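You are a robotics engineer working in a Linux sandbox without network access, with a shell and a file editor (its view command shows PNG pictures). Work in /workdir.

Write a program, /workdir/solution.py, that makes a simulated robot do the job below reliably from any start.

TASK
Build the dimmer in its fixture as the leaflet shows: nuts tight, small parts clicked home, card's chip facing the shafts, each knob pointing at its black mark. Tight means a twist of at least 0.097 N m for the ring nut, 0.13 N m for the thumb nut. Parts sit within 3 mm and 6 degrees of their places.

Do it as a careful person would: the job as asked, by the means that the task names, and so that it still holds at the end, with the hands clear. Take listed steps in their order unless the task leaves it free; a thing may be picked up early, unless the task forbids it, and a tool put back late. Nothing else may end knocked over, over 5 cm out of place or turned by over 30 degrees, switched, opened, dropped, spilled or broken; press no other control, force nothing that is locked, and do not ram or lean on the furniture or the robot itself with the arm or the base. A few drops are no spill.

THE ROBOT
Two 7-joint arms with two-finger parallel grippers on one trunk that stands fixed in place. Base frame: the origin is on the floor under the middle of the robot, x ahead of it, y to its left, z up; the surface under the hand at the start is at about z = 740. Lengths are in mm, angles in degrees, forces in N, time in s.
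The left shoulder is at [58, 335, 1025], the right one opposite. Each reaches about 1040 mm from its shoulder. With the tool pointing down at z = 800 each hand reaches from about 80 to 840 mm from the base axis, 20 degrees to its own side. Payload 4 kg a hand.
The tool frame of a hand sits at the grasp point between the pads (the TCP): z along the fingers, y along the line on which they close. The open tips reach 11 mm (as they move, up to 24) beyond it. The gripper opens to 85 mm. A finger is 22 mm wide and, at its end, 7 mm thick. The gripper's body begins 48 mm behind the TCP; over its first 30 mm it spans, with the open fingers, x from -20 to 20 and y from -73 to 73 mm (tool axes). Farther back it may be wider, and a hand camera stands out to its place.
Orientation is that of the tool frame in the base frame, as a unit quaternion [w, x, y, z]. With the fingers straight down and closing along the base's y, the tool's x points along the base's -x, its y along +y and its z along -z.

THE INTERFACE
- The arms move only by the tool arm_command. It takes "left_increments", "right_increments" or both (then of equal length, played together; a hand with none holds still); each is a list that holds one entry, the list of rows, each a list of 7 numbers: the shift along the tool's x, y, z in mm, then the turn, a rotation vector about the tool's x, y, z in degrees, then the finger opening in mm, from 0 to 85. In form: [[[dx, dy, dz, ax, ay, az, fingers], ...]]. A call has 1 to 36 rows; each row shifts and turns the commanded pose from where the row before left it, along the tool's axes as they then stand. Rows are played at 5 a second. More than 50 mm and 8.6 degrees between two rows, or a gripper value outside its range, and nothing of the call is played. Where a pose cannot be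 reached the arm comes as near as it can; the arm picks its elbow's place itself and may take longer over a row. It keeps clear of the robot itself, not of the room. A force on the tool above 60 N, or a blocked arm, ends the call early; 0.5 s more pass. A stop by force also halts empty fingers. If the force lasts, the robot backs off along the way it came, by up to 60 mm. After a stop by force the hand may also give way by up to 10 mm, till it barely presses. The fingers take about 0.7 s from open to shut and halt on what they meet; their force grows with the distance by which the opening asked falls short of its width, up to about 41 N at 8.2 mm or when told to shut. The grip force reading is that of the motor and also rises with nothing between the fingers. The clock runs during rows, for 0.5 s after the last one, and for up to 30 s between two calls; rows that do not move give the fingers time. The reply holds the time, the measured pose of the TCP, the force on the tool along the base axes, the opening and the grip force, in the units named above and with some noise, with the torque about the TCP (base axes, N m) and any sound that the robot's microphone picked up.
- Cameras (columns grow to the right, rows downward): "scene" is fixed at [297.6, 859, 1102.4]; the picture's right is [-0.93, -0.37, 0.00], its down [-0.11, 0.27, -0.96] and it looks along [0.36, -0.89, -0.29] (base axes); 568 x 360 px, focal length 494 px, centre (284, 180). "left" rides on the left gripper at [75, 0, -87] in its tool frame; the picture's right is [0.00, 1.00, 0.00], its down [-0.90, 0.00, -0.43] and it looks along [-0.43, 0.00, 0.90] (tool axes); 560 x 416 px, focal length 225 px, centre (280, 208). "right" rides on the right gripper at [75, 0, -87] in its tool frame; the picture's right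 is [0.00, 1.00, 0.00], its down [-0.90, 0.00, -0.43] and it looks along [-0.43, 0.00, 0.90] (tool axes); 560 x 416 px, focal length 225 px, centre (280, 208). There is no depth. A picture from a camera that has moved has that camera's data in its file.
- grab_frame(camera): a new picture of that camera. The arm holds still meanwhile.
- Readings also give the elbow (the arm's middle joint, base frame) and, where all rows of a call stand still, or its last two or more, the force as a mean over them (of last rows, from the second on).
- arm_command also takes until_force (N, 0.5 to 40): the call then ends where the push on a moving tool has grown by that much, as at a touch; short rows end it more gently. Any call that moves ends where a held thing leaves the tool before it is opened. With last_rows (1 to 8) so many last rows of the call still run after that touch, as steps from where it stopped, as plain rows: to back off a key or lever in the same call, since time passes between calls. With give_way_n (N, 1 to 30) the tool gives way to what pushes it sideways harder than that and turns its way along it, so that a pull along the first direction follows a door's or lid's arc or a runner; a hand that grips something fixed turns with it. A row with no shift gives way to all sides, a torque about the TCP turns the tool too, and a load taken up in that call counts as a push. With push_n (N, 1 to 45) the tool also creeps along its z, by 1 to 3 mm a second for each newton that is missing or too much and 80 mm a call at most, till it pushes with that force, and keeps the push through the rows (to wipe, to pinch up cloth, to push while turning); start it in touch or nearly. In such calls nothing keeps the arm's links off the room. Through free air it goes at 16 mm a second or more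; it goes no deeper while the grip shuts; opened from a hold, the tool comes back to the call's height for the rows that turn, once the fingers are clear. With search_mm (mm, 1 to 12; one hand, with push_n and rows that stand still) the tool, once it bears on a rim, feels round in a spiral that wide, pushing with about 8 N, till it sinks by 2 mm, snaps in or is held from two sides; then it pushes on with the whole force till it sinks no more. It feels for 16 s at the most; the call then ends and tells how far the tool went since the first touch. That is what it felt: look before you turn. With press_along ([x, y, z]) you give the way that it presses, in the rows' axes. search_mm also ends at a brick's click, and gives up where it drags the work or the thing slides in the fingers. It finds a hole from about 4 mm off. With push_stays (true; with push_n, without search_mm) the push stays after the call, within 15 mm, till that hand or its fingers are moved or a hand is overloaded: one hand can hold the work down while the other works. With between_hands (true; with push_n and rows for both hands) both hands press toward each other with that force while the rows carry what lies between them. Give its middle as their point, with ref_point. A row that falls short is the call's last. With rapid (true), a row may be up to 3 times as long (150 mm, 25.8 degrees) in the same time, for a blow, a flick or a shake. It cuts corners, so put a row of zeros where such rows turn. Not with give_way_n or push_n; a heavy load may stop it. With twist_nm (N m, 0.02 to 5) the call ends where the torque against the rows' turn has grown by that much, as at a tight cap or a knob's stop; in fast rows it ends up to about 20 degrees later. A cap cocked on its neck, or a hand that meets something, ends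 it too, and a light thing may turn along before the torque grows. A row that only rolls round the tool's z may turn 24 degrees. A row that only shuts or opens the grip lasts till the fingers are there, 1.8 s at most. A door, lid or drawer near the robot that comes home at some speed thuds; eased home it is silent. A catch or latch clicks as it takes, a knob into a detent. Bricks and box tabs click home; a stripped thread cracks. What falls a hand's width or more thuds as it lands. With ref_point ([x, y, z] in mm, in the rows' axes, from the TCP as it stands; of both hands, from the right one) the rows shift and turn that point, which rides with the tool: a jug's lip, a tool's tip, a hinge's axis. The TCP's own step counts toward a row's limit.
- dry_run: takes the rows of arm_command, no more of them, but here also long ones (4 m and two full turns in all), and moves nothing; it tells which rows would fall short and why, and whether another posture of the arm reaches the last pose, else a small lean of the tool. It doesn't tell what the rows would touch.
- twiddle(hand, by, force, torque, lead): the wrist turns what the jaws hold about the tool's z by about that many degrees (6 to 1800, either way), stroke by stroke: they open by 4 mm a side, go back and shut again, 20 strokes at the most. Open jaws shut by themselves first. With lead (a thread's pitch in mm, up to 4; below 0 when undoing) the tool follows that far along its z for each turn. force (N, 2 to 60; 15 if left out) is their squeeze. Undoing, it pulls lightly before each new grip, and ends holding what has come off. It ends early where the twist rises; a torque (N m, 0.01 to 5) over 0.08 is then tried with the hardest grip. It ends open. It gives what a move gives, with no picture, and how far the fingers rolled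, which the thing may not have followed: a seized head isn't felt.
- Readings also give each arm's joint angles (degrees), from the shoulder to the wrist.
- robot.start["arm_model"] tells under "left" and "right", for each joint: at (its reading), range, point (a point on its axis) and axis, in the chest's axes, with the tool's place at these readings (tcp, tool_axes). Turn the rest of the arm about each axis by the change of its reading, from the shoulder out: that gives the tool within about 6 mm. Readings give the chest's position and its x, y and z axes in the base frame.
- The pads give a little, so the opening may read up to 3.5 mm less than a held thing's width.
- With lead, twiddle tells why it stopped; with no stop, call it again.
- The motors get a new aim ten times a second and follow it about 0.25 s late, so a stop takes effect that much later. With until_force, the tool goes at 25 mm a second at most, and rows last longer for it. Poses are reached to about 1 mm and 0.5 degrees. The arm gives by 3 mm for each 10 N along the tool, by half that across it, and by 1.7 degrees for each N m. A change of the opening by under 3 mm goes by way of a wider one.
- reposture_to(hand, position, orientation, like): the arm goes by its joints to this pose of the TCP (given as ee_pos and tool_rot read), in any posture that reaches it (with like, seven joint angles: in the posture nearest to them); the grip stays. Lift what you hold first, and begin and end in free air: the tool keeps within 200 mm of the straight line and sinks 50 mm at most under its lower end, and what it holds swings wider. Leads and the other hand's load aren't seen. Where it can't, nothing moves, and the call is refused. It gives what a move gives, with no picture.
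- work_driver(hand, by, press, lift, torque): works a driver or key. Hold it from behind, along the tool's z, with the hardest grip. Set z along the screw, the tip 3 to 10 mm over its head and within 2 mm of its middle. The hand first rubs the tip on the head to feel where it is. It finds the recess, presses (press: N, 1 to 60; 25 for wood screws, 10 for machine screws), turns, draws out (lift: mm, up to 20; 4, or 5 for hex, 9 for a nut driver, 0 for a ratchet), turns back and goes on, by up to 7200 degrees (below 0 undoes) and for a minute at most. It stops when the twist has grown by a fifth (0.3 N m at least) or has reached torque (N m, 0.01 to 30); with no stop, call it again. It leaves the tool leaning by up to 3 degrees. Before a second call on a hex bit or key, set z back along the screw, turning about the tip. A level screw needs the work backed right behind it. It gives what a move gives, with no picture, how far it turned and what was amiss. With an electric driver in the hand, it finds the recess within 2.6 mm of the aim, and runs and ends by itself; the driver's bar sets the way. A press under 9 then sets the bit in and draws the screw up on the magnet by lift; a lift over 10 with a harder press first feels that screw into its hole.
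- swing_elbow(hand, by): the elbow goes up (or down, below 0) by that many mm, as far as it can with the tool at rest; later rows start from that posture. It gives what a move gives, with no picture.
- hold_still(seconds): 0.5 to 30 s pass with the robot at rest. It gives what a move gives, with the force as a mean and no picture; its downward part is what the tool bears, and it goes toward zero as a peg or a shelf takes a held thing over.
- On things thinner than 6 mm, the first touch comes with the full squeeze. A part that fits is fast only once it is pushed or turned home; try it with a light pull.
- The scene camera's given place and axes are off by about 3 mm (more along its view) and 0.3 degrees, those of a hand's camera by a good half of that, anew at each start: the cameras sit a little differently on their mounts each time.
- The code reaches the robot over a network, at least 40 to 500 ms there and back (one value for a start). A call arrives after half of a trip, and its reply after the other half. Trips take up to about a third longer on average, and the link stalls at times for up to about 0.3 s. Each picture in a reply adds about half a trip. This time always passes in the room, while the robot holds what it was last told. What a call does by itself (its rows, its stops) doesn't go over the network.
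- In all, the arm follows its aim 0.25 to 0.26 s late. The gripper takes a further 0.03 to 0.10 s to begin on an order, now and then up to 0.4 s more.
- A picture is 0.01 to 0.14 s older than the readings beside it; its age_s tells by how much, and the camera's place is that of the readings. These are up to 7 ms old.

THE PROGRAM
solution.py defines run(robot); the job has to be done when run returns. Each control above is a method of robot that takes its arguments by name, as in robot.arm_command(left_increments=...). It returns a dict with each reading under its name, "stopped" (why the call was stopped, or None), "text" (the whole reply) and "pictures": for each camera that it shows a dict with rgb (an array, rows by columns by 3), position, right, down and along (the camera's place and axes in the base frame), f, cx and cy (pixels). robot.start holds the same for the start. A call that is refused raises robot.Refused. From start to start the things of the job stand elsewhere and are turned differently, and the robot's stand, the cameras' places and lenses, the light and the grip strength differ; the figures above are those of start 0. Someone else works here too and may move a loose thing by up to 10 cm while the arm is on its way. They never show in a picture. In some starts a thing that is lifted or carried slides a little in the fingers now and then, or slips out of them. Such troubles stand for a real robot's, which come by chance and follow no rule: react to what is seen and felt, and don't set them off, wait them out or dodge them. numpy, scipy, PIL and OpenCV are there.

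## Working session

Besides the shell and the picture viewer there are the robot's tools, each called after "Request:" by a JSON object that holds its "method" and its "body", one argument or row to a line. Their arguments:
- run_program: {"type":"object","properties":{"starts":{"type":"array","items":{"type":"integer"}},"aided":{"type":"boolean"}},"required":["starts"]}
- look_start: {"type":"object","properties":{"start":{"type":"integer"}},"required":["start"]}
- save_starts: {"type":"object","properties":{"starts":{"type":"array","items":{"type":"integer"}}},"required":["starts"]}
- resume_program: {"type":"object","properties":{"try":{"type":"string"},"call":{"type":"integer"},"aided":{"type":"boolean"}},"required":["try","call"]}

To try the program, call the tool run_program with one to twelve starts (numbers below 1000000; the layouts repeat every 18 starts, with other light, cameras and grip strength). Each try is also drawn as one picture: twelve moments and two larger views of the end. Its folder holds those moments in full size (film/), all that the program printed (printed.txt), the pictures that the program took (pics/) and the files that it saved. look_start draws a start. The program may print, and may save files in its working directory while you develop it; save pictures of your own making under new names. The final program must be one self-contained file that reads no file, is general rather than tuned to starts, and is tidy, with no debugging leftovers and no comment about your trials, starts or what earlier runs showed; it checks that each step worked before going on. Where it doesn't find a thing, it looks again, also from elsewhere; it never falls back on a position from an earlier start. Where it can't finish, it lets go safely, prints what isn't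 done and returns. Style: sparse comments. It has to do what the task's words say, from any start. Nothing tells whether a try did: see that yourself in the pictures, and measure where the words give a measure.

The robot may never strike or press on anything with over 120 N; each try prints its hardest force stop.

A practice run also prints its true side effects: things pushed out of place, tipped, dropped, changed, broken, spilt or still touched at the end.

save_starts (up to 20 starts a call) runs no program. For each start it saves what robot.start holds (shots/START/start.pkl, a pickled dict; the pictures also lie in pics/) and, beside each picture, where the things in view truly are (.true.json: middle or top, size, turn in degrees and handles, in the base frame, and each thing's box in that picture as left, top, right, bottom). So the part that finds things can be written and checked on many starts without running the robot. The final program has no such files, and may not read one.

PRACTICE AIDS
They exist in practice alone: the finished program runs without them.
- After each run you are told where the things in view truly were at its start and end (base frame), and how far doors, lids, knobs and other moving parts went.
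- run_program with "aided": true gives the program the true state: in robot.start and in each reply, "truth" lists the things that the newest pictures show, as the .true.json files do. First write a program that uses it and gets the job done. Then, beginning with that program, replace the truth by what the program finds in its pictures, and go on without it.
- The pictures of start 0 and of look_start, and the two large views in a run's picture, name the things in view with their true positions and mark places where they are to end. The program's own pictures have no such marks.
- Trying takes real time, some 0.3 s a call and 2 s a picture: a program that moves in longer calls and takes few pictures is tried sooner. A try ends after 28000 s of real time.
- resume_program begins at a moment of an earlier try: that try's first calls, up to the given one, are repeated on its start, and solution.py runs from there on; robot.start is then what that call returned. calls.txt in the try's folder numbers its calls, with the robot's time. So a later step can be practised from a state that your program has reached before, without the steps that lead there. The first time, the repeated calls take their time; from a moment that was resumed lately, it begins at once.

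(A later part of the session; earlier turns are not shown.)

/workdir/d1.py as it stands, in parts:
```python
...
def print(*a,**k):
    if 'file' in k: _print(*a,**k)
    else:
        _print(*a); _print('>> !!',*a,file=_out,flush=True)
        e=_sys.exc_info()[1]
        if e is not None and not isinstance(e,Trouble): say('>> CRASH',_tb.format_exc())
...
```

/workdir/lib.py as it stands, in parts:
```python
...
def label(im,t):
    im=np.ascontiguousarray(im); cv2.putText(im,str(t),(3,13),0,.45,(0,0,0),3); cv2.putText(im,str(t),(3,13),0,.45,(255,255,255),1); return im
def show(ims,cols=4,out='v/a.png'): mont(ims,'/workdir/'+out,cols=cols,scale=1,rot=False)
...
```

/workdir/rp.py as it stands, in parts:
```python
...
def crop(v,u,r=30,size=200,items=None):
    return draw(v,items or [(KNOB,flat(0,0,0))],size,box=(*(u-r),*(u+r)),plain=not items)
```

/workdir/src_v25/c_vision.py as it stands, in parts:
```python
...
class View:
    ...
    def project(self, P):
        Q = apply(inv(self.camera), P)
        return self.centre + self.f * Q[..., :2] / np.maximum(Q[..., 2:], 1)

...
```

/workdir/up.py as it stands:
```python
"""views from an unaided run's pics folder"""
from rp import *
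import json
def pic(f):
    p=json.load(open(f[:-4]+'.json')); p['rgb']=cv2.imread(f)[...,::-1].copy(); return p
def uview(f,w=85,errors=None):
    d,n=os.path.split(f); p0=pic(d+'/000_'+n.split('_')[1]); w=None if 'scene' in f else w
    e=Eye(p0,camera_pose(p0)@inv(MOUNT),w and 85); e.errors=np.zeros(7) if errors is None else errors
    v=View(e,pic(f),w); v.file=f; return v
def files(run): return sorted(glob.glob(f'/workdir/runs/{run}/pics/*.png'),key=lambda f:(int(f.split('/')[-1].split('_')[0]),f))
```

```bash
cd /workdir && cat rp.py build.py; cat src/z_dev.py; cat dev/d1.py dev/m27.py 2>/dev/null || (cat d1.py m27.py); ls; ls runs/033_start1004/pics/*.png | xargs -n1 basename | tr '\n' ' '; echo; ls runs/033_start1008/pics/*.png | xargs -n1 basename | tr '\n' ' '
```

```text
from lib import *
KN={k.name:k for k in (fixture_kind,tray_kind,cover_kind,board_kind,card_kind,fuse_kind,*SMALL)}
MOUNT=pose((75,0,-87),np.stack([Y,unit(np.array([-.9017,0,-.4324])),unit(np.array([-.4324,0,.9017]))],1))
def tname(n): return n.replace(' lamp','').replace('blue relay','relay').replace('dimmer ','').replace('red driver ','').replace('ceramic ','')
def calls(run):
    f=open(f'/workdir/runs/{run}/calls.pkl','rb')
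    while 1:
        try: yield pickle.load(f)
        except (EOFError,pickle.UnpicklingError): return
def pics(run,want=lambda i,m:True):
    i=-1; n=-1
    for name,kw,r in calls(run):
        if name=='start': gains={h:Eye(r['pictures'][h],camera_pose(r['pictures'][h])@inv(MOUNT),85).gains if h in r.get('pictures',{}) else np.ones(3) for h in ('left','right')}
        if name=='meta':
            if want(i,kw):
                p=dict(last['pictures'][kw['arm']]); p['rgb']=cv2.imdecode(p['rgb'],1)[...,::-1]
                e=Eye.__new__(Eye); e.mounts=[kw['mount']]; e.errors=kw['errors']; e.gains=gains[kw['arm']]
                v=View(e,p,kw['width']); v.i=i; v.n=n; v.meta=kw; v.truth=last.get('truth') or []; v.F=kw['fixture']; v.caller=kw['caller']; v.run=run
                if v.F is not None:
                    v.built=[Thing(KN[k],v.F@T) for k,T in kw['built']]; v.loose=[Thing(KN[k],T,s) for k,T,s in kw['loose']]
                    v.large=v.built+[t for t in v.loose if t.kind.shape.radius>50]
                v.load=kw['load'] and Thing(KN[kw['load'][0]],v.tool@kw['load'][1])
                yield v
        else:
            n+=1
            if name=='grab_frame': i+=1; last=r
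def true(v,kind,near):
    L=[t for t in v.truth if tname(t['name'])==kind.name]
    return min(L,key=lambda t:np.linalg.norm(near-t['centre']),default=None)
PAL=np.array([(255,0,255),(255,255,255),(0,0,0),(90,90,90),(0,0,255),(0,128,255),(0,255,255),(0,200,0),(255,0,0),(200,150,100)],np.uint8)
def labs(v,u,r=30,size=200):
    x,y=np.maximum(np.asarray(u).astype(int)-r,0); return cv2.resize(PAL[v.labels[y:y+2*r,x:x+2*r]],(size,size),interpolation=0)
def crop(v,u,r=30,size=200,items=None):
    return draw(v,items or [(KNOB,flat(0,0,0))],size,box=(*(u-r),*(u+r)),plain=not items)
import glob,sys
# python build.py [dev files...]  -> solution.py ; without arguments the final program
src=''.join(open(f).read() for f in sorted(glob.glob('/workdir/src/[a-y]*.py')))
if len(sys.argv)>1: src+='\n'+open('/workdir/src/z_dev.py').read()+''.join('\n'+open(f).read() for f in sys.argv[1:])
open('/workdir/solution.py','w').write(src); compile(src,'solution.py','exec')
import pickle as _pk, os as _os, time as _tm
np.set_printoptions(precision=2, suppress=True, linewidth=200)
_out = open('out.txt', 'w')
def say(*a): print(*a, file=_out, flush=True)
def six(T): return np.concatenate([T[:3, 3], rotvec(T)])
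class Recorder:
    def __init__(s, robot, n=0):
        s.robot, s.start, s.Refused, s.n, s.pics = robot, robot.start, robot.Refused, n, 0
        s.file = open('calls.pkl', 'wb'); _pk.dump(('start', {}, robot.start), s.file); s.file.flush(); s.truth = {}
    def __getattr__(s, name):
        def call(**kw):
            try: r = getattr(s.robot, name)(**kw)
            except s.Refused as e:
                say('   REFUSED', name, e); _pk.dump((name, kw, str(e)), s.file); raise
            s.n += 1
            keep = dict(r)
            if r.get('pictures'): keep['pictures'] = {c: {**p, 'rgb': cv2.imencode('.png', p['rgb'][..., ::-1])[1]} for c, p in r['pictures'].items()}
            _pk.dump((name, kw, keep), s.file); s.file.flush()
            opt = ' '.join(f'{k[0]}{len(v[0])}' if k.endswith('increments') else f'{k}={v}' for k, v in kw.items() if k not in ('position', 'orientation'))
            line = f'   #{s.n} {name[:3]} {opt}'
            if name == 'grab_frame': line += f' pic{s.pics}'; s.pics += 1
            hands = [h for h in ('left', 'right') if h + '_increments' in kw or kw.get('hand') == h]
            if 't' in r:
                line += f" t={r['t']}"
                for h in hands if len(hands) == 1 else []: line += f" {r[h+'_ee_pos']} F{r[h+'_force']} w{r[h+'_width']} g{r[h+'_grasp_force']}"
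            if r.get('stopped'): line += ' STOP ' + str(r['stopped'])
            extra = [l for l in r.get('text', '').split('\n') if l.strip() and not l.startswith(('left_', 'right_', 't:', 'chest', 'left ', 'right ')) and l != r.get('stopped') and l not in str(r.get('stopped'))]
            if name != 'grab_frame' and extra: line += ' | ' + ' | '.join(extra)
            say(line.replace('the force on the tool changed by as much as was asked', 'force').replace("; the commanded pose now lies on the row's line, as far along as the tool got", ' [line]').replace('; the commanded pose is now the measured one', ' [meas]').replace('stopped in ', '').replace(' (right hand)', '').replace(' (left hand)', ''))
            return r
        return call
import traceback as _tb, sys as _sys
_STARTS=[[526.8,242.2,1015.7],[432.0,157.5,1065.4],[521.7,151.5,1026.2],[489.4,236.3,1033.3],[504.6,201.8,1012.1],[508.2,192.6,1049.0],[425.1,632.6,1044.0],[474.8,264.2,1067.3],[478.9,256.8,1081.9],[429.9,162.4,1075.6],[442.1,126.4,1050.9],[489.4,236.1,1051.0],[470.6,271.4,1080.8],[486.9,241.4,1034.9],[466.1,279.4,1067.6],[516.3,169.4,1030.0],[515.1,173.5,993.0],[498.4,216.3,1058.8]]
MODES={}
_mode={}
_truth=[None]
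_seen={}
def _tname(n): return n.replace(' lamp','').replace('blue relay','relay').replace('dimmer ','').replace('red driver ','').replace('ceramic ','')
def _cmp(kind,T):
    c=apply(T,(kind.shape.bounds[0]+kind.shape.bounds[1])/2)
    L=[t for t in _truth[0] or [] if _tname(t['name'])==kind.name]
    if not L: return ''
    t=min(L,key=lambda t:np.linalg.norm(c-t['centre']))
    y=wrap(t['yaw']+(-135 if kind.shape is KNOB else 90)-heading(T[:3,0]))
    return f" TRUE d={np.round(t['centre']-c,1)} yaw={y if kind.period or kind.shape is KNOB else 0:.0f} tilt={t.get('tilt')}"
def _wrap(cls,name,after=None,before=None):
    f=getattr(cls,name)
    def g(*a,**k):
        t0=_tm.process_time(); b=before(*a,**k) if before else None
        r=f(*a,**k)
        if after: after(r,b,_tm.process_time()-t0,*a,**k)
        return r
    setattr(cls,name,g)
def _look2(self):
    r=self.robot.grab_frame(camera=self.name); _truth[0]=r.get('truth'); _seen.update({_tname(t['name']):[u for u in _truth[0] if u['name']==t['name']] for t in _truth[0] or []}); picture=r['pictures'][self.name]
    self.eye.mounts = self.eye.mounts[-14:] + [inv(self.now) @ camera_pose(picture)]
    v=View(self.eye, picture, self.width); self.last=v
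    _pk.dump(('meta',dict(arm=self.name,errors=self.eye.errors,mount=self.eye.mount,width=self.width,fixture=self.fixture,now=self.now,load=self.load and (self.load.kind.name,self.load.pose),
        built=[(t.kind.name,t.pose) for t in _job[0].built],loose=[(t.kind.name,t.pose,t.score) for t in _job[0].loose],caller=[f.name for f in _tb.extract_stack() if f.name not in ('g','_look2','<listcomp>','<genexpr>')][-3:]),None),self.robot.file); self.robot.file.flush()
    return v
Arm.look=_look2
_job=[None]
def _th(t): return (t.kind.name,*map(int,t.at[:2]),int(t.score*100))+((f'fall{t.fall}',) if t.fall else ())+(('askew',) if t.askew else ())
def _pl(p): return f'cost={p.cost:.1f}'+(f' {p.arm.name} w={p.grip.width:.1f} lean={between(p.grip.tool[:3,2],-Z):.0f}'+' MAKESHIFT'*p.grip.makeshift if p.arm else ' NONE')+(' then '+_pl(p.then) if p.then else '')
_wrap(Job,'calibrate',lambda r,b,dt,j,a,T: say('>> cal',a.name,r,six(a.fixture),a.eye.errors))
_wrap(Job,'survey',lambda r,b,dt,j,w: say('>> survey',w.name,f'{dt:.0f}s',[_th(t) for t in j.loose]))
_wrap(Job,'fallen',lambda r,b,dt,j,k,v,n: say('>> fallen',k.name,f'{dt:.0f}s',[str(_th(t))+_cmp(k,t.pose) for t in r]))
_wrap(Job,'look_closely',lambda r,b,dt,j,a,t: say('>> hover',a.name,t.kind.name,f'{dt:.1f}s',None if r is None else f'{six(inv(t.pose)@r.pose)[[0,1,2,5]]} s={r.score:.2f} fall={r.fall}'+_cmp(t.kind,r.pose)))
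_wrap(Job,'plan_stop',lambda r,b,dt,j,t,g: say('>> STOP plan',f'{dt:.0f}s',_pl(r),r.arm and six(r.goal)))
_wrap(Job,'approach',before=lambda j,p,t: say('>> plan',_th(t),_pl(p)))
_wrap(Job,'grasp',lambda r,b,dt,j,a,t,g,*w: say('>> grasp',a.name,t.kind.name,t.at,f'w={a.width} g={a.reply[a.name+"_grasp_force"]} yaw={a.split(t.pose@g.tool)[1]:.0f} stretch={a.stretch(t.pose@g.tool):.0f}'))
_wrap(Job,'see_load',lambda r,b,dt,j,a: say('>> inhand',a.load.pose[:3,3]-b[:3,3],rotvec(a.load.pose@inv(b)),'sup %.2f %d'%support(a.load.kind.shape,a.last.tool@a.load.pose,[a.last]),_cmp(a.load.kind,a.last.tool@a.load.pose)),lambda j,a:a.load.pose.copy())
_wrap(Job,'insert',lambda r,b,dt,j,a,s,T: say('>> insert',s.name,j.heard(*CLICKS),(a.now@a.load.pose)[:3,3]-T[:3,3],f"{a.reply['t']-b:.0f}s"),lambda j,a,*x:a.reply['t'])
_wrap(Job,'press_home',lambda r,b,dt,j,s: say('>> press_home',s.name,r))
_wrap(Job,'shows_part',lambda r,b,dt,j: say('>> shows',r,_cmp(j.built[-1].kind,j.arms[0].fixture@j.built[-1].pose)))
_wrap(Job,'screw_down',lambda r,b,dt,j,s: say('>> screwed',s.name,j.rolled))
_wrap(Job,'hand_over',before=lambda j,p: say('>> HANDOVER',six(p.goal)))
_wrap(Job,'put_down',before=lambda j,a,T,*f: say('>> put_down',a.name,a.load.kind.name,six(T)))
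_wrap(Job,'check_pointer',lambda r,b,dt,j,s: say('>> aimed',_cmp(s.kind,j.frame@j.built[-1].pose)))
_wrap(Job,'do',before=lambda j,s: say('>> ====',s.name,'t=',max(a.reply['t'] for a in j.arms),'call',j.robot.n,_tm.strftime('%H:%M:%S'),f'cpu={_tm.process_time():.0f}'))
_rng=np.random.default_rng(5)
def _drop(r,b,dt,j,a,t,g):
    d=_mode.get('drop',{})
    key=[k for k in d if k in t.kind.name]
    if key:
        tilt,high=d.pop(key[0]); say('>> DROP',t.kind.name,tilt,high)
        tip=apply(a.aim,Z*20); ax=a.aim[:3,1]*np.sign(cross(a.aim[:3,1],-Z)@unit(tip-a.shoulder))
        T=pose(tip+Z*high,rot(ax*tilt))@pose(-tip)@a.aim
        a.go(shifted(a.aim,Z*high),T,speed=15,rest=2); a.grip(a.width+14); a.go(shifted(a.aim,Z*40),rest=3); a.go(pose(a.aim[:3,3],rot(-ax*tilt)@a.aim[:3,:3]),fingers=0,rest=4); j.check_grip(a)
_wrap(Job,'take',_drop)
def _fall(j,a,s,seat):
    L=_mode.get('fall',{}).get(s.name)
    if L:
        dx,dy,yaw,low=L.pop(0); say('>> FALL',s.name,dx,dy,yaw,low)
        tool=shifted(turned(seat,[yaw])[0],(dx,dy,0))@inv(a.load.pose); j.travel(a,tool)
        if low: a.go(shifted(a.aim,-Z*low),speed=5,until_force=4)
        a.grip(a.width+14); a.grip(0); j.check_grip(a); raise Trouble('dev: fell')
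_wrap(Job,'insert',before=_fall)
def _slip(j,a,s,seat):
    how=_mode.get('slip',{}).pop(s.name,None)
    if not how: return
    tool=seat@inv(a.load.pose); o=j.other(a)
    if apart(o.now,j.station(o,*PARK))>40: j.travel_alone(o,j.station(o,*PARK))
    if how=='hover':
        j.travel(a,tool); a.go(a.eased(shifted(tool,Z*(s.rim+9+_rng.uniform(0,12)))),speed=5); a.grip(a.width+8)
    else:
        way=j.route(a,tool); rows=a.rows(way,speed=21); lift=np.array([T[2,3]-a.aim[2,3]+12 for T in a.path(way,21)[1:]])
        k=int(np.argmax(lift>min(58,lift.max()-3)))
        if how=='over': k=int(_rng.integers(min(k+2,len(rows)-1),len(rows)))
        rows=[list(r) for r in rows[:k+3]]
        for r in rows[k:]: r[6]=a.width+8
        a.play(rows)
    a.grip(0); say('>> SLIP',s.name,how,(a.at-j.middle).round(),a.width); j.check_grip(a); raise Trouble('dev: fell')
_wrap(Job,'insert',before=_slip)
_wrap(Job,'large_part',lambda r,b,dt,j,k,v,w: w and say('>> large',k.name,f'{dt:.0f}s',[f'{six(t.pose)} s={t.score:.2f}'+_cmp(k,t.pose) for t in r]))
def _tip(j,thing):
    here,spots,best=j.obstacles(thing),list(j.free_spots(Thing(thing.kind,thing.ground@thing.kind.rests[1],fall=1)))[:32],Plan()
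    end=pose(R=rot(Y*(80 if thing.rest[2,2]<.9 else 75)))@(thing.kind.rests[1+thing.kind.falls.index(SIDE)] if thing.fall else thing.rest); end=shifted(end,Z*(7-apply(end,thing.kind.shape.skin)[:,2].min()))
    for T in [thing.pose] if thing.fall else turned(thing.pose,range(0,360,thing.kind.period or 45)):
        plan=choose(j.arms,corner_grips(thing) if thing.lies or not thing.fall else on_floor(thing,grips(AXIS,17.4,3,1,(0,180),45)),T,[s@end for s in spots],here,here)
        if plan.cost<best.cost: best,thing.pose=plan,T
    say('>> DEV tip',_th(thing),_pl(best))
    seen=j.approach(best,thing)
    if seen is None: return
    if not seen.fall: seen.pose=flat(*seen.at,heading(thing.pose[:3,0]))
    j.take(best.arm,seen,best.grip); j.put_down(best.arm,best.goal); return 1
def _invert(j,kind,goals):
    key=[k for k in _mode.get('invert',[]) if k in kind.name]
    if not key: return
    _mode['invert'].remove(key[0]); n=0; at=None
    try:
        for _ in range(6):
            if not j.candidates(kind): j.survey(kind)
            thing=min(j.candidates(kind),key=lambda t:apart(t.pose,goals[0] if at is None else at))
            if thing.inverted or n==(1 if 'side' in _mode and key[0] in _mode['side'] else 2): break
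            if kind.shape is KNOB and not thing.fall: thing.pose=flat(*thing.at,0); _a=j.approach; j.approach=lambda p,t:(j.travel(p.arm,p.arm.eased(shifted(t.pose@p.grip.tool,Z*45)),45),j.look_closely(p.arm,t))[1]
            if _tip(j,thing): n+=1; at=j.loose[-1].pose
            j.__dict__.pop('approach',None)
    except Exception: say('>> DEV failed',_tb.format_exc()[-300:]); j.__dict__.pop('approach',None)
    j.back_off(); j.lying=[]; say('>> DEV done')
    if at is not None: _near[0]=at
_near=[None]
_cand=Job.candidates
def _cand2(j,kind):
    c=_cand(j,kind)
    return ([t for t in c if apart(t.pose,_near[0])<40] or c) if _near[0] is not None else c
Job.candidates=_cand2
_wrap(Job,'fetch',lambda *a:_near.__setitem__(0,None),_invert)
_wrap(Job,'plan_tipping',lambda r,b,dt,j,t: say('>> TIP plan',f'{dt:.0f}s',_pl(r),r.arm and six(r.goal)))
_wrap(Arm,'go_home',lambda r,b,dt,a: say('>> HOME',a.name,a.joints))
_init=Job.__init__
def _init2(s,r): _init(s,r); _job[0]=s
Job.__init__=_init2
_print=print
def print(*a,**k):
    if 'file' in k: _print(*a,**k)
    else:
        _print(*a); _print('>> !!',*a,file=_out,flush=True)
        e=_sys.exc_info()[1]
        if e is not None and not isinstance(e,Trouble): say('>> CRASH',_tb.format_exc())
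_run=run
def run(robot):
    global _rng
    n=int(np.argmin(np.linalg.norm(np.array(_STARTS)-robot.start['left_ee_pos'],axis=1))); _mode.update(MODES.get(n,{})); _rng=np.random.default_rng(n+_mode.get('seed',0)); say('>> layout',n,_mode)
    if 'skip' in _mode: STEPS[:]=[s for s in STEPS if not any(w in s.name for w in _mode['skip'])]
    if 'loose' in _mode: Job.screw_down=lambda j,s:None
    if 'misaim' in _mode:
        def wrong(r,b,dt,j,a,t,g):
            if t.kind.shape is KNOB: a.load.pose=a.load.pose@flat(0,0,0,-_mode['misaim'].pop())
        _wrap(Job,'take',wrong)
    if 'drop' in _mode or 'invert' in _mode or 'fall' in _mode or 'slip' in _mode:
        def persist(j,name,action,*args):
            for attempt in range(5):
                j.wary=attempt>0
                try:
                    if attempt: j.back_off()
                    return action(*args)
                except (Trouble,j.robot.Refused) as trouble: say('>> !!',name,trouble)
                except Exception: say('>> CRASH',_tb.format_exc())
            say('>> !! SKIPPED',name,[(t['centre'],t.get('tilt')) for t in _seen.get(args[0].kind.name,[])])
            if args[0].kind.large: raise Trouble('large')
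            j.back_off()
            if j.placed: j.placed=False
            else: STEPS.remove(args[0])
        Job.persist=persist
    try: _run(Recorder(robot))
    except Exception: say('>> CRASH',_tb.format_exc())
    say('>> END',_tm.strftime('%H:%M:%S'),f'cpu={_tm.process_time():.0f}')
_wrap(Job,'look_at_seat',lambda r,b,dt,j,s: say('>> AT SEAT',s.name,j.placed,_cmp(s.kind,j.seats(s)[0])))
def _pt(r,b,dt,v,T):
    c=[f.name for f in _tb.extract_stack()][-3]
    if c in ('see_load','<genexpr>'): say('>> pointer',c,f'{wrap(r[0]-heading(T[:3,0])):.1f} clear={r[1]:.2f}')
_p0=pointer
def pointer(v,T):
    r=_p0(v,T); _pt(r,0,0,v,T); return r
MODES={}
b0.txt
b1.txt
b10.txt
b17.txt
build.py
c0.txt
c1.txt
c75.pkl
cams.npy
d1.py
dev.py
e1.py
e2.py
e3.py
e4.py
e5.py
e60.py
e61.py
e62.py
e63.py
e64.py
e65.py
e66.py
e70.py
e71.py
e72.py
e73.py
e74.py
e75.py
e76.py
e80.py
e81.py
ed.py
g1.pkl
g1.py
g2.py
geo.py
lg.sh
lib.py
lint.py
lost.py
m18.py
m19.py
m20.py
m21.py
m22.py
m23.py
m24.py
m25.py
m27.py
mont.py
o0.txt
o1.txt
old_collect.py
out.txt
p1.py
p2.py
p3.py
p4.py
pics
pm.py
quick.py
raw.sh
rp.py
runs
shots
skip.py
sl.py
solution.py
src
src_v16
src_v19
src_v20
src_v21
src_v22
src_v23
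src_v24
src_v25
st.sh
start0
survey.py
t1.py
t10.py
t11.py
t12.py
t13.py
t14.py
t15.py
t16.py
t17.py
t2.py
t20.py
t21.py
t22.py
t23.py
t24.py
t25.py
t26.py
t27.py
t28.py
t3.py
t30.py
t31.py
t32.py
t33.py
t34.py
t35.py
t36.py
t37.py
t38.py
t39.py
t4.py
t40.py
t41.py
t42.py
t43.py
t44.py
t45.py
t46.py
t47.py
t48.py
t49.py
t5.py
t50.py
t51.py
t52.py
t53.py
t54.py
t55.py
t6.py
t60.py
t61.py
t62.py
t63.py
t64.py
t65.py
t66.py
t7.py
t70.py
t71.py
t72.py
t73.py
t74.py
t75.py
t76.py
t77.py
t78.py
t8.py
t80.py
t81.py
t82.py
t83.py
t84.py
t85.py
t86.py
t87.py
t88.py
t89.py
t9.py
t90.py
truth.py
tw.py
up.py
v
000_left.png 000_right.png 000_scene.png 006_left.png 009_left.png 012_left.png 014_left.png 020_right.png 022_right.png 025_right.png 027_right.png 031_left.png 032_right.png 035_left.png 036_right.png 040_left.png 050_left.png 058_left.png 062_right.png 072_right.png 079_left.png 083_left.png 087_right.png 099_right.png 101_right.png 103_right.png 106_left.png 107_right.png 109_left.png 110_right.png 114_right.png 116_right.png 118_right.png 121_left.png 122_right.png 124_left.png 125_right.png 128_left.png 129_right.png 131_left.png 132_right.png 135_left.png 136_right.png 138_left.png 139_right.png 143_right.png 145_right.png 147_right.png 150_left.png 151_right.png 153_left.png 154_right.png 157_right.png 160_right.png 162_right.png 164_right.png 169_right.png 171_right.png 173_right.png 175_left.png 176_right.png 179_left.png 180_right.png 183_left.png 184_right.png 186_left.png 187_right.png 191_left.png 193_left.png 195_left.png 197_left.png 201_right.png 203_right.png 205_right.png 207_left.png 208_right.png 210_left.png 211_right.png 214_left.png 215_right.png 217_left.png 218_right.png 220_left.png 221_right.png 223_left.png 224_right.png 228_right.png 230_right.png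 232_right.png 234_left.png 235_right.png 237_left.png 238_right.png 242_right.png 244_right.png 246_right.png 248_right.png 252_right.png 255_right.png 257_right.png 259_left.png 260_right.png 262_left.png 263_right.png 266_left.png 267_right.png 269_left.png 270_right.png 272_left.png 273_right.png 276_left.png 277_right.png 280_right.png 282_right.png 284_right.png 287_left.png 288_right.png 290_left.png 291_right.png 294_right.png 296_right.png 298_right.png 300_right.png 
000_left.png 000_right.png 000_scene.png 004_left.png 007_left.png 009_left.png 012_left.png 017_right.png 019_right.png 022_right.png 024_right.png 027_left.png 028_right.png 031_left.png 032_right.png 036_left.png 047_left.png 056_left.png 060_right.png 070_right.png 079_right.png 082_right.png 091_right.png 099_right.png 102_right.png 111_right.png 127_right.png 129_right.png 131_right.png 134_right.png 136_right.png 138_right.png 141_right.png 143_left.png 144_right.png 147_left.png 148_right.png 152_right.png 154_right.png 156_right.png 159_left.png 160_right.png 162_left.png 163_right.png 166_left.png 167_right.png 169_left.png 170_right.png 173_left.png 174_right.png 176_left.png 177_right.png 181_right.png 183_right.png 185_right.png 187_left.png 188_right.png 191_left.png 192_right.png 195_right.png 197_right.png 199_right.png 201_right.png 204_right.png 206_right.png 208_right.png 210_left.png 211_right.png 213_left.png 214_right.png 218_right.png 220_right.png 222_right.png 224_right.png 229_right.png 231_right.png 233_right.png 235_left.png 236_right.png 238_left.png 239_right.png 242_left.png 243_right.png 245_left.png 246_right.png 248_left.png 249_right.png 252_left.png 253_right.png 256_right.png 258_right.png 260_right.png 263_left.png 264_right.png 266_left.png 267_right.png 270_right.png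 272_right.png 274_right.png 276_right.png 279_right.png 281_right.png 283_right.png 285_left.png 286_right.png 288_left.png 289_right.png 293_right.png 295_right.png 297_right.png 299_right.png 304_right.png 306_right.png 308_right.png 310_left.png 311_right.png 313_left.png 314_right.png 317_left.png 318_right.png 320_left.png 321_right.png 323_left.png 324_right.png 326_left.png 327_right.png 331_right.png 333_right.png 335_right.png 337_left.png 338_right.png 340_left.png 341_right.png 344_right.png 346_right.png 348_right.png 351_right.png 353_right.png 355_right.png 357_right.png 359_left.png 360_right.png 362_left.png 363_right.png 
```

```bash
cd /workdir && cat > t91.py <<'E'
from up import *
ims=[]
for n in ('087','099','101','103','114','116','118','157'):
    v=uview(f'/workdir/runs/033_start1004/pics/{n}_right.png'); u=v.project(np.array([[680.,-188,745]]))[0]
    ims.append(label(crop(v,u,70,380),n))
show(ims,4,'v/a.png')
ims=[]
for n,p in (('099',(664,-325,755)),('102',(664,-325,755)),('111',(653,-50,775)),('127',0),('129',0),('131',0),('134',0),('136',0),('138',0),('141',0),('152',0),('154',0)):
    v=uview(f'/workdir/runs/033_start1008/pics/{n}_right.png'); u=v.project(np.array([p or (655.,-51,767)],float))[0]
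    ims.append(label(crop(v,u,60,380),n))
show(ims,4,'v/b.png')
E
python t91.py; sed -n 85,125p runs/033_start1008/calls.txt | tr '\n' ';'
```

```text
85 197.8 s arm_command;86 200.6 s arm_command;87 201.9 s arm_command;88 202.0 s grab_frame;89 203.8 s arm_command;90 205.7 s arm_command;91 207.0 s arm_command;92 208.2 s arm_command;93 210.3 s arm_command;94 212.1 s arm_command;95 214.9 s arm_command;96 216.2 s arm_command;97 218.4 s arm_command;98 222.7 s arm_command;99 223.7 s arm_command;100 226.3 s arm_command;101 227.6 s arm_command;102 227.7 s grab_frame;103 230.1 s arm_command;104 230.2 s grab_frame;105 233.8 s arm_command;106 233.8 s grab_frame;107 239.3 s arm_command;108 239.3 s grab_frame;109 242.9 s arm_command;110 243.0 s grab_frame;111 246.6 s arm_command;112 246.6 s grab_frame;113 252.0 s arm_command;114 252.1 s grab_frame;115 259.1 s arm_command;116 259.1 s grab_frame;117 259.2 s grab_frame;118 265.8 s arm_command;119 265.8 s grab_frame;120 265.9 s grab_frame;121 296.4 s arm_command;122 299.7 s arm_command;123 299.8 s grab_frame;124 303.4 s arm_command;125 303.4 s grab_frame;
```

View /workdir/v/a.png

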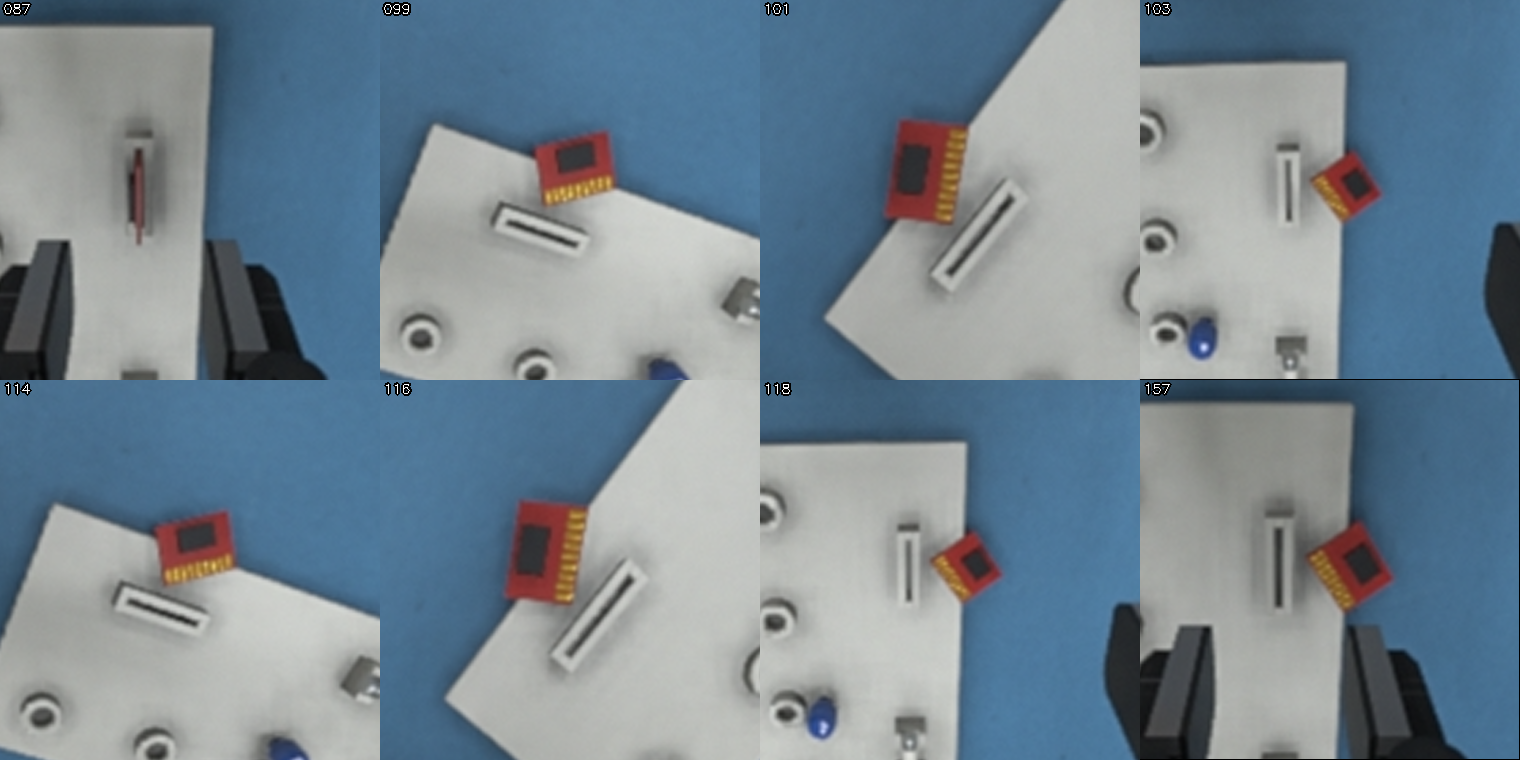

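View /workdir/v/b.png

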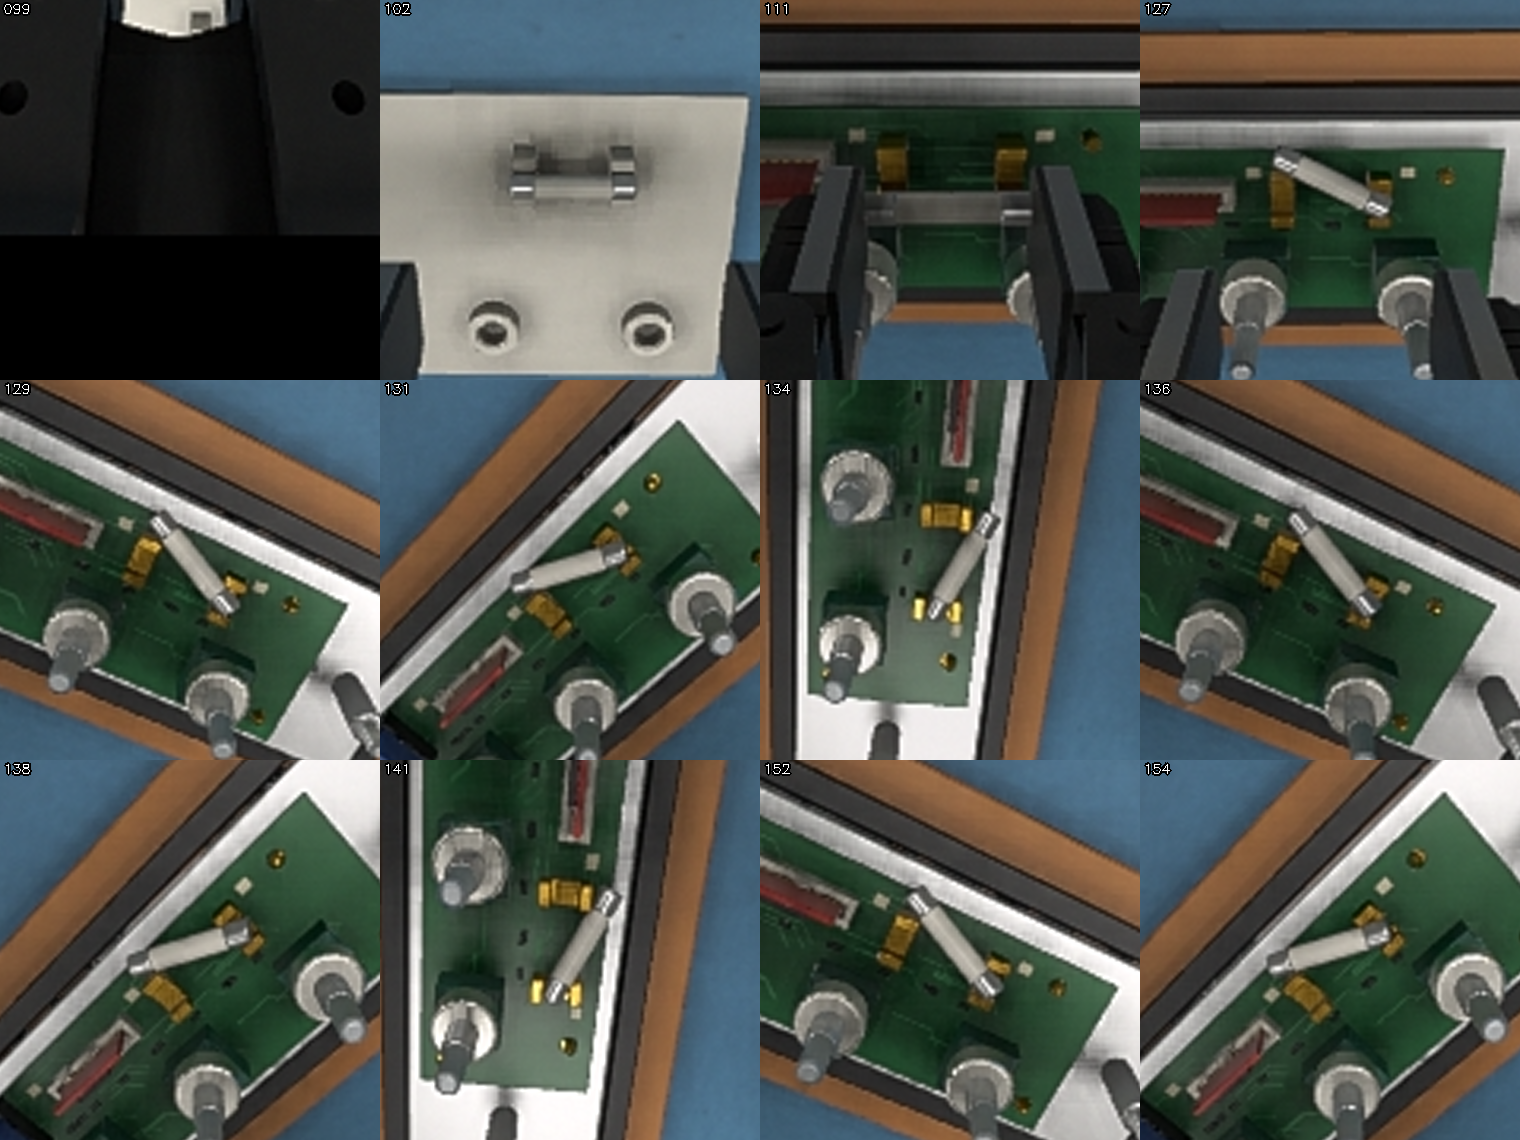

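```bash
cd /workdir && cat m25.py | head -20; cat lg.sh raw.sh; cat > m33.py <<'E'
MODES={k:dict(skip=['cover','nut','lens','knob']) for k in range(18)}
E
grep -n "STEPS\[4\]" src/*.py; python build.py d1.py m33.py
```

```text
_N=['cover','nut','lens','knob']
def _c(relay,card,fuse,seed=0): return {'skip':_N,'seed':seed,'slip':{'relay':relay,'card':card,'fuse':fuse}}
def _h(c,side): 
    o=[x for x in CHANNELS if x!=c]
    return {'skip':['relay','card','fuse',side+' thumb']+[x+' channel' for x in o]+[x+' knob' for x in o]+[x+' lens' for x in o[1:]],'slip':{n:'hover' for n in ('left thumb nut','right thumb nut',f'ring nut of the {c} channel',c+' lens',o[0]+' lens',c+' knob')}}
MODES={0:_c('ramp','ramp','ramp'),1:_c('over','ramp','ramp'),2:_c('ramp','hover','ramp'),3:_c('over','hover','over'),4:_c('hover','ramp','hover'),5:_c('hover','ramp','over'),6:_c('ramp','over','hover'),7:_c('hover','ramp','ramp'),8:_c('over','over','ramp'),9:_h('red','left'),11:_h('yellow','right'),12:_h('blue','left')}
#!/bin/bash
# lg.sh RUN [pattern]
grep -h -E "^>>|^Trace|^  File|Error" /workdir/runs/$1/out.txt | grep -E "${2:-.}" | sed -e 's/^>> //' -e 's/  */ /g' -e 's/\[ /[/g' -e 's/ \]/]/g' | cut -c1-${3:-220}
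#!/bin/bash
# raw.sh RUN FROM TO [width]
sed -n "/$2/,/$3/p" /workdir/runs/$1/out.txt | sed -e 's/press_along=\[[^]]*\]//' -e 's/  */ /g' -e 's/, / /g' -e 's/\[ /[/g' -e 's/it sank and bears again or is held from two sides/sank/' -e 's/tool went since the first touch://' -e 's/until_force/uf/' -e 's/ gra camera=[a-z]*//' | grep -v "^>> survey" | cut -c1-${4:-170}
src/f_job.py:374:                    thing, plan = cover, self.plan_stop(cover, self.seats(STEPS[4]))
```

Request:
{"method": "run_program", "body": {
  "starts": [1004,1008],
  "aided": true
}}

```text
start 1004: the program ran to its end; ended at 293 s after 105 calls; force stops 0; side effects: none; picture: runs/034_start1004/film.png
truly, at the start (base frame, mm): dimmer board middle [824.0, 348.0, 764.0], turned 170.0 degrees; dimmer cover middle [744.0, 88.0, 755.0], turned 103.0 degrees; blue relay middle [569.0, -181.0, 749.0], turned 141.0 degrees; red driver card middle [664.0, -185.0, 753.0], turned -90.0 degrees; ceramic fuse middle [664.0, -275.0, 755.0], turned -90.0 degrees; ring nut middle [576.0, 304.0, 744.0], turned -173.0 degrees; red knob middle [772.0, 258.0, 749.0], turned -95.0 degrees; red lamp lens middle [489.0, 4.0, 749.0], turned 147.0 degrees; ring nut middle [538.0, 333.0, 744.0], turned -100.0 degrees; yellow knob middle [736.0, 427.0, 749.0], turned 73.0 degrees; yellow lamp lens middle [775.0, -97.0, 749.0], turned -116.0 degrees; ring nut middle [543.0, 187.0, 744.0], turned -44.0 degrees; green knob middle [670.0, 277.0, 749.0], turned 25.0 degrees; green lamp lens middle [625.0, -303.0, 753.0], turned 119.0 degrees; ring nut middle [608.0, 228.0, 744.0], turned -105.0 degrees; blue knob middle [679.0, 327.0, 749.0], turned -89.0 degrees
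truly, at the end (base frame, mm): dimmer board middle [640.0, 40.0, 784.0], turned -90.0 degrees; dimmer cover middle [744.0, 88.0, 755.0], turned 103.0 degrees; blue relay middle [654.0, 80.0, 771.0], turned 90.0 degrees; red driver card middle [652.0, 40.0, 771.0], turned -91.0 degrees; ceramic fuse middle [652.0, 0.0, 768.0], turned -90.0 degrees; ring nut middle [576.0, 304.0, 744.0], turned -173.0 degrees; red knob middle [772.0, 258.0, 749.0], turned -95.0 degrees; red lamp lens middle [489.0, 4.0, 749.0], turned 147.0 degrees; ring nut middle [538.0, 333.0, 744.0], turned -100.0 degrees; yellow knob middle [736.0, 427.0, 749.0], turned 73.0 degrees; yellow lamp lens middle [775.0, -97.0, 749.0], turned -116.0 degrees; ring nut middle [543.0, 187.0, 744.0], turned -44.0 degrees; green knob middle [670.0, 277.0, 749.0], turned 25.0 degrees; green lamp lens middle [625.0, -303.0, 753.0], turned 119.0 degrees; ring nut middle [608.0, 228.0, 744.0], turned -105.0 degrees; blue knob middle [679.0, 327.0, 749.0], turned -89.0 degrees

start 1008: the program ran to its end; ended at 233 s after 103 calls; force stops 0; side effects: none; picture: runs/034_start1008/film.png
truly, at the start (base frame, mm): dimmer board middle [781.0, 231.0, 764.0], turned 49.0 degrees; dimmer cover middle [766.0, -4.0, 755.0], turned 91.0 degrees; blue relay middle [829.0, -111.0, 749.0], turned 87.0 degrees; red driver card middle [664.0, -235.0, 753.0], turned -90.0 degrees; ceramic fuse middle [664.0, -325.0, 755.0], turned -90.0 degrees; ring nut middle [669.0, 379.0, 744.0], turned -116.0 degrees; red knob middle [565.0, 186.0, 749.0], turned -22.0 degrees; red lamp lens middle [605.0, -415.0, 749.0], turned -179.0 degrees; ring nut middle [525.0, 273.0, 744.0], turned -61.0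 degrees; yellow knob middle [848.0, 357.0, 749.0], turned 140.0 degrees; yellow lamp lens middle [535.0, 22.0, 749.0], turned -60.0 degrees; ring nut middle [510.0, 131.0, 744.0], turned -62.0 degrees; green knob middle [666.0, 192.0, 749.0], turned 24.0 degrees; green lamp lens middle [631.0, 128.0, 755.0], turned 157.0 degrees; ring nut middle [509.0, 62.0, 744.0], turned -36.0 degrees; blue knob middle [610.0, 200.0, 749.0], turned 20.0 degrees
truly, at the end (base frame, mm): dimmer board middle [640.0, -9.0, 784.0], turned -90.0 degrees; dimmer cover middle [729.0, -41.0, 755.0], turned 91.0 degrees; blue relay middle [654.0, 31.0, 771.0], turned 89.0 degrees; ring nut middle [669.0, 379.0, 744.0], turned -116.0 degrees; red knob middle [565.0, 186.0, 749.0], turned -22.0 degrees; red lamp lens middle [605.0, -415.0, 749.0], turned -179.0 degrees; ring nut middle [525.0, 273.0, 744.0], turned -61.0 degrees; yellow knob middle [848.0, 357.0, 749.0], turned 140.0 degrees; yellow lamp lens middle [535.0, 22.0, 749.0], turned -60.0 degrees; ring nut middle [510.0, 131.0, 744.0], turned -62.0 degrees; green knob middle [666.0, 192.0, 749.0], turned 24.0 degrees; green lamp lens middle [631.0, 128.0, 755.0], turned 157.0 degrees; ring nut middle [509.0, 62.0, 744.0], turned -36.0 degrees; blue knob middle [610.0, 200.0, 749.0], turned 20.0 degrees; blue lamp lens middle [487.0, -304.0, 749.0], turned 173.0 degrees; thumb nut middle [589.0, 311.0, 746.0], turned 163.0 degrees
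```

```bash
cd /workdir && python build.py; ls runs | tail -3; grep -n -A45 "==== fuse" runs/034_start1008/out.txt | cut -c1-260 | head -70; grep ">> cal" runs/034_start1008/out.txt
```

```text
033_start1013
034_start1004
034_start1008
103:>> ==== fuse t= 181.8 call 78 15:51:41 cpu=19
104->> plan ('fuse', 664, -324, 100) cost=9.7 right w=32.0 lean=0
105-   #79 arm r19 t=186.3 [664.5, -324.1, 826.5] F[0.0, -0.3, 0.3] w56.6 g0.0
106-   #80 gra camera=right pic21
107->> hover right fuse 0.2s [-0.23 -0.27 -0.   -0.02] s=1.00 fall=0 TRUE d=[-0.3 -0.6 -0.5] yaw=-0 tilt=9
108-   #81 arm r12 until_force=6 t=189.5 [663.5, -324.4, 784.6] F[0.2, -0.2, 0.3] w41.4 g0.0
109-   #82 arm r5 until_force=5 t=191.1 [663.8, -323.9, 776.8] F[0.1, -0.1, 1.0] w41.4 g0.0
110-   #83 arm r2 t=192.2 [664.1, -324.8, 776.9] F[-0.4, -2.8, 0.1] w32.1 g34.0
111->> grasp right fuse [ 664.32 -324.44  755.49] w=32.1 g=34.0 yaw=180 stretch=608
112-   #84 arm r3 t=193.4 [664.3, -324.3, 789.0] F[-0.3, 0.3, 0.9] w32.1 g33.8
113-   #85 arm r23 t=198.6 [652.4, -50.7, 843.6] F[-1.0, -0.3, 0.0] w32.1 g33.9
114-   #86 arm r11 until_force=5 t=201.3 [653.6, -50.3, 806.7] F[-0.1, -0.2, 0.0] w32.1 g34.2
115-   #87 gra camera=right pic22
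116->> inhand [0. 0. 0.] [0. 0. 0.] sup 0.26 80  TRUE d=[ 1.8 -0.  -0.1] yaw=-0 tilt=9
117-   #88 arm r6 t=203.2 [652.9, -50.2, 800.1] F[0.3, -0.7, 0.1] w32.1 g33.3
118-   #89 arm r8 until_force=4 t=205.1 [651.8, -50.5, 794.1] F[-3.2, -1.4, 0.8] w32.1 g34.1 STOP row 7: force [line]
119->> insert fuse False [-1.29 -0.34  3.5 ] 12s
120-   #90 arm r2 t=206.3 [653.2, -51.7, 794.1] F[-0.4, -2.8, -0.2] w36.8 g0.0
121-   #91 arm r3 t=207.4 [652.7, -52.9, 794.2] F[0.8, -0.7, -0.3] w36.8 g0.0
122-   #92 arm r8 t=209.6 [653.3, -52.1, 838.9] F[0.8, 0.3, 0.0] w36.8 g0.1
123-   #93 arm r6 t=211.3 [653.0, -49.8, 840.7] F[0.5, -0.6, 0.6] w0.1 g27.4
124-   #94 arm r10 until_force=5 t=213.9 [653.6, -50.4, 806.3] F[0.1, -0.2, -0.8] w0.1 g26.8
125-   #95 arm r10 until_force=3 t=216.1 [652.9, -49.7, 799.1] F[-0.1, -0.3, 0.3] w0.1 g27.3 STOP row 8: force [line]
126-   #96 arm r19 until_force=26 t=220.0 [654.8, -49.8, 795.4] F[-0.6, 0.5, 2.5] w0.1 g23.7 STOP row 17: force [line] | heard: snap
127-   #97 arm r2 t=220.9 [653.9, -50.2, 801.2] F[-0.8, -0.2, -0.5] w0.1 g27.3
128-   #98 arm r7 t=222.9 [653.3, -49.9, 839.2] F[-0.6, 0.2, -0.2] w0.1 g27.2
129-   #99 arm r2 t=224.2 [653.2, -49.9, 839.1] F[-1.3, 0.0, 0.9] w40.3 g0.0
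130->> press_home fuse True
131-   #100 gra camera=right pic23
132->> shows True  TRUE d=[-1.3  0.4 -2.3] yaw=-0 tilt=22
133-   #101 arm r2 t=225.6 [653.2, -49.9, 839.2] F[-0.4, 0.1, -0.2] w44.9 g0.2
134-   #102 arm r7 t=227.5 [653.8, -50.1, 874.8] F[0.1, -0.5, -0.7] w44.9 g0.1
135-   #103 arm l21 r21 t=232.9
136->> END 15:52:03 cpu=19
>> cal left True [639.73 -10.63 740.73  -0.05  -0.01   0.29] [ 0.37 -1.11  2.1  -0.02  0.09 -0.29 -0.11]
>> cal right True [639.81  -9.46 739.65  -0.07   0.02   0.18] [-0.94  0.77 -3.63  0.02 -0.1  -0.02  0.05]
```

```bash
cd /workdir && cat > probe.py <<'E'
def run(robot):
    s=robot.start
    print(s['right_ee_pos'],s['right_tool_rot'],s['right_force'],s['right_wrist_torque'],s['right_width'],s.get('stopped'),s.get('heard'))
    r=robot.grab_frame(camera='right')
    print([t for t in r['truth'] if 'fuse' in t['name'] or 'board' in t['name']])
E
cp probe.py solution.py
```

```text
(no output)
```

Request:
{"method": "resume_program", "body": {
  "try": "033_start1008",
  "call": 90,
  "aided": true
}}

```text
start 1008: the program ran to its end; ended at 206 s after 1 calls; force stops 0; side effects: dm fuse is still touched; dm card is still touched; picture: runs/035_start1008/film.png
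truly, at the start (base frame, mm): dimmer board middle [781.0, 231.0, 764.0], turned 49.0 degrees; dimmer cover middle [766.0, -4.0, 755.0], turned 91.0 degrees; blue relay middle [829.0, -111.0, 749.0], turned 87.0 degrees; red driver card middle [664.0, -235.0, 753.0], turned -90.0 degrees; ceramic fuse middle [664.0, -325.0, 755.0], turned -90.0 degrees; ring nut middle [669.0, 379.0, 744.0], turned -116.0 degrees; red knob middle [565.0, 186.0, 749.0], turned -22.0 degrees; red lamp lens middle [605.0, -415.0, 749.0], turned -179.0 degrees; ring nut middle [525.0, 273.0, 744.0], turned -61.0 degrees; yellow knob middle [848.0, 357.0, 749.0], turned 140.0 degrees; yellow lamp lens middle [535.0, 22.0, 749.0], turned -60.0 degrees; ring nut middle [510.0, 131.0, 744.0], turned -62.0 degrees; green knob middle [666.0, 192.0, 749.0], turned 24.0 degrees; green lamp lens middle [631.0, 128.0, 755.0], turned 157.0 degrees; ring nut middle [509.0, 62.0, 744.0], turned -36.0 degrees; blue knob middle [610.0, 200.0, 749.0], turned 20.0 degrees
truly, at the end (base frame, mm): dimmer board middle [641.0, -10.0, 784.0], turned -90.0 degrees; dimmer cover middle [766.0, -4.0, 755.0], turned 91.0 degrees; blue relay middle [654.0, 30.0, 771.0], turned 90.0 degrees; red driver card middle [653.0, -10.0, 771.0], turned -90.0 degrees; ceramic fuse middle [653.0, -50.0, 773.0], turned -90.0 degrees; ring nut middle [669.0, 379.0, 744.0], turned -116.0 degrees; red knob middle [565.0, 186.0, 749.0], turned -22.0 degrees; ring nut middle [525.0, 273.0, 744.0], turned -61.0 degrees; yellow knob middle [848.0, 357.0, 749.0], turned 140.0 degrees; yellow lamp lens middle [535.0, 22.0, 749.0], turned -60.0 degrees; ring nut middle [510.0, 131.0, 744.0], turned -62.0 degrees; green knob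 middle [666.0, 192.0, 749.0], turned 24.0 degrees; green lamp lens middle [631.0, 128.0, 755.0], turned 157.0 degrees; ring nut middle [509.0, 62.0, 744.0], turned -36.0 degrees; blue knob middle [610.0, 200.0, 749.0], turned 20.0 degrees; blue lamp lens middle [487.0, -304.0, 749.0], turned 173.0 degrees
[652.1, -49.8, 794.3] [0.001, 1.0, -0.002, -0.001] [-2.7, -1.7, 1.5] [0.02, 0.05, 0.04] 32.0 stopped in row 7 (right hand): the force on the tool changed by as much as was asked; the commanded pose now lies on the row's line, as far along as the tool got None
[{'name': 'dimmer board', 'centre': [641.0, -10.0, 784.0], 'size': [170.0, 48.0, 49.0], 'yaw': -90.0, 'tilt': 0, 'foot_top_z': [760.0, 809.0]}, {'name': 'ceramic fuse', 'centre': [653.0, -50.0, 773.0], 'size': [32.0, 6.0, 6.0], 'yaw': -90.0, 'tilt': 9, 'foot_top_z': [769.0, 777.0]}]
```

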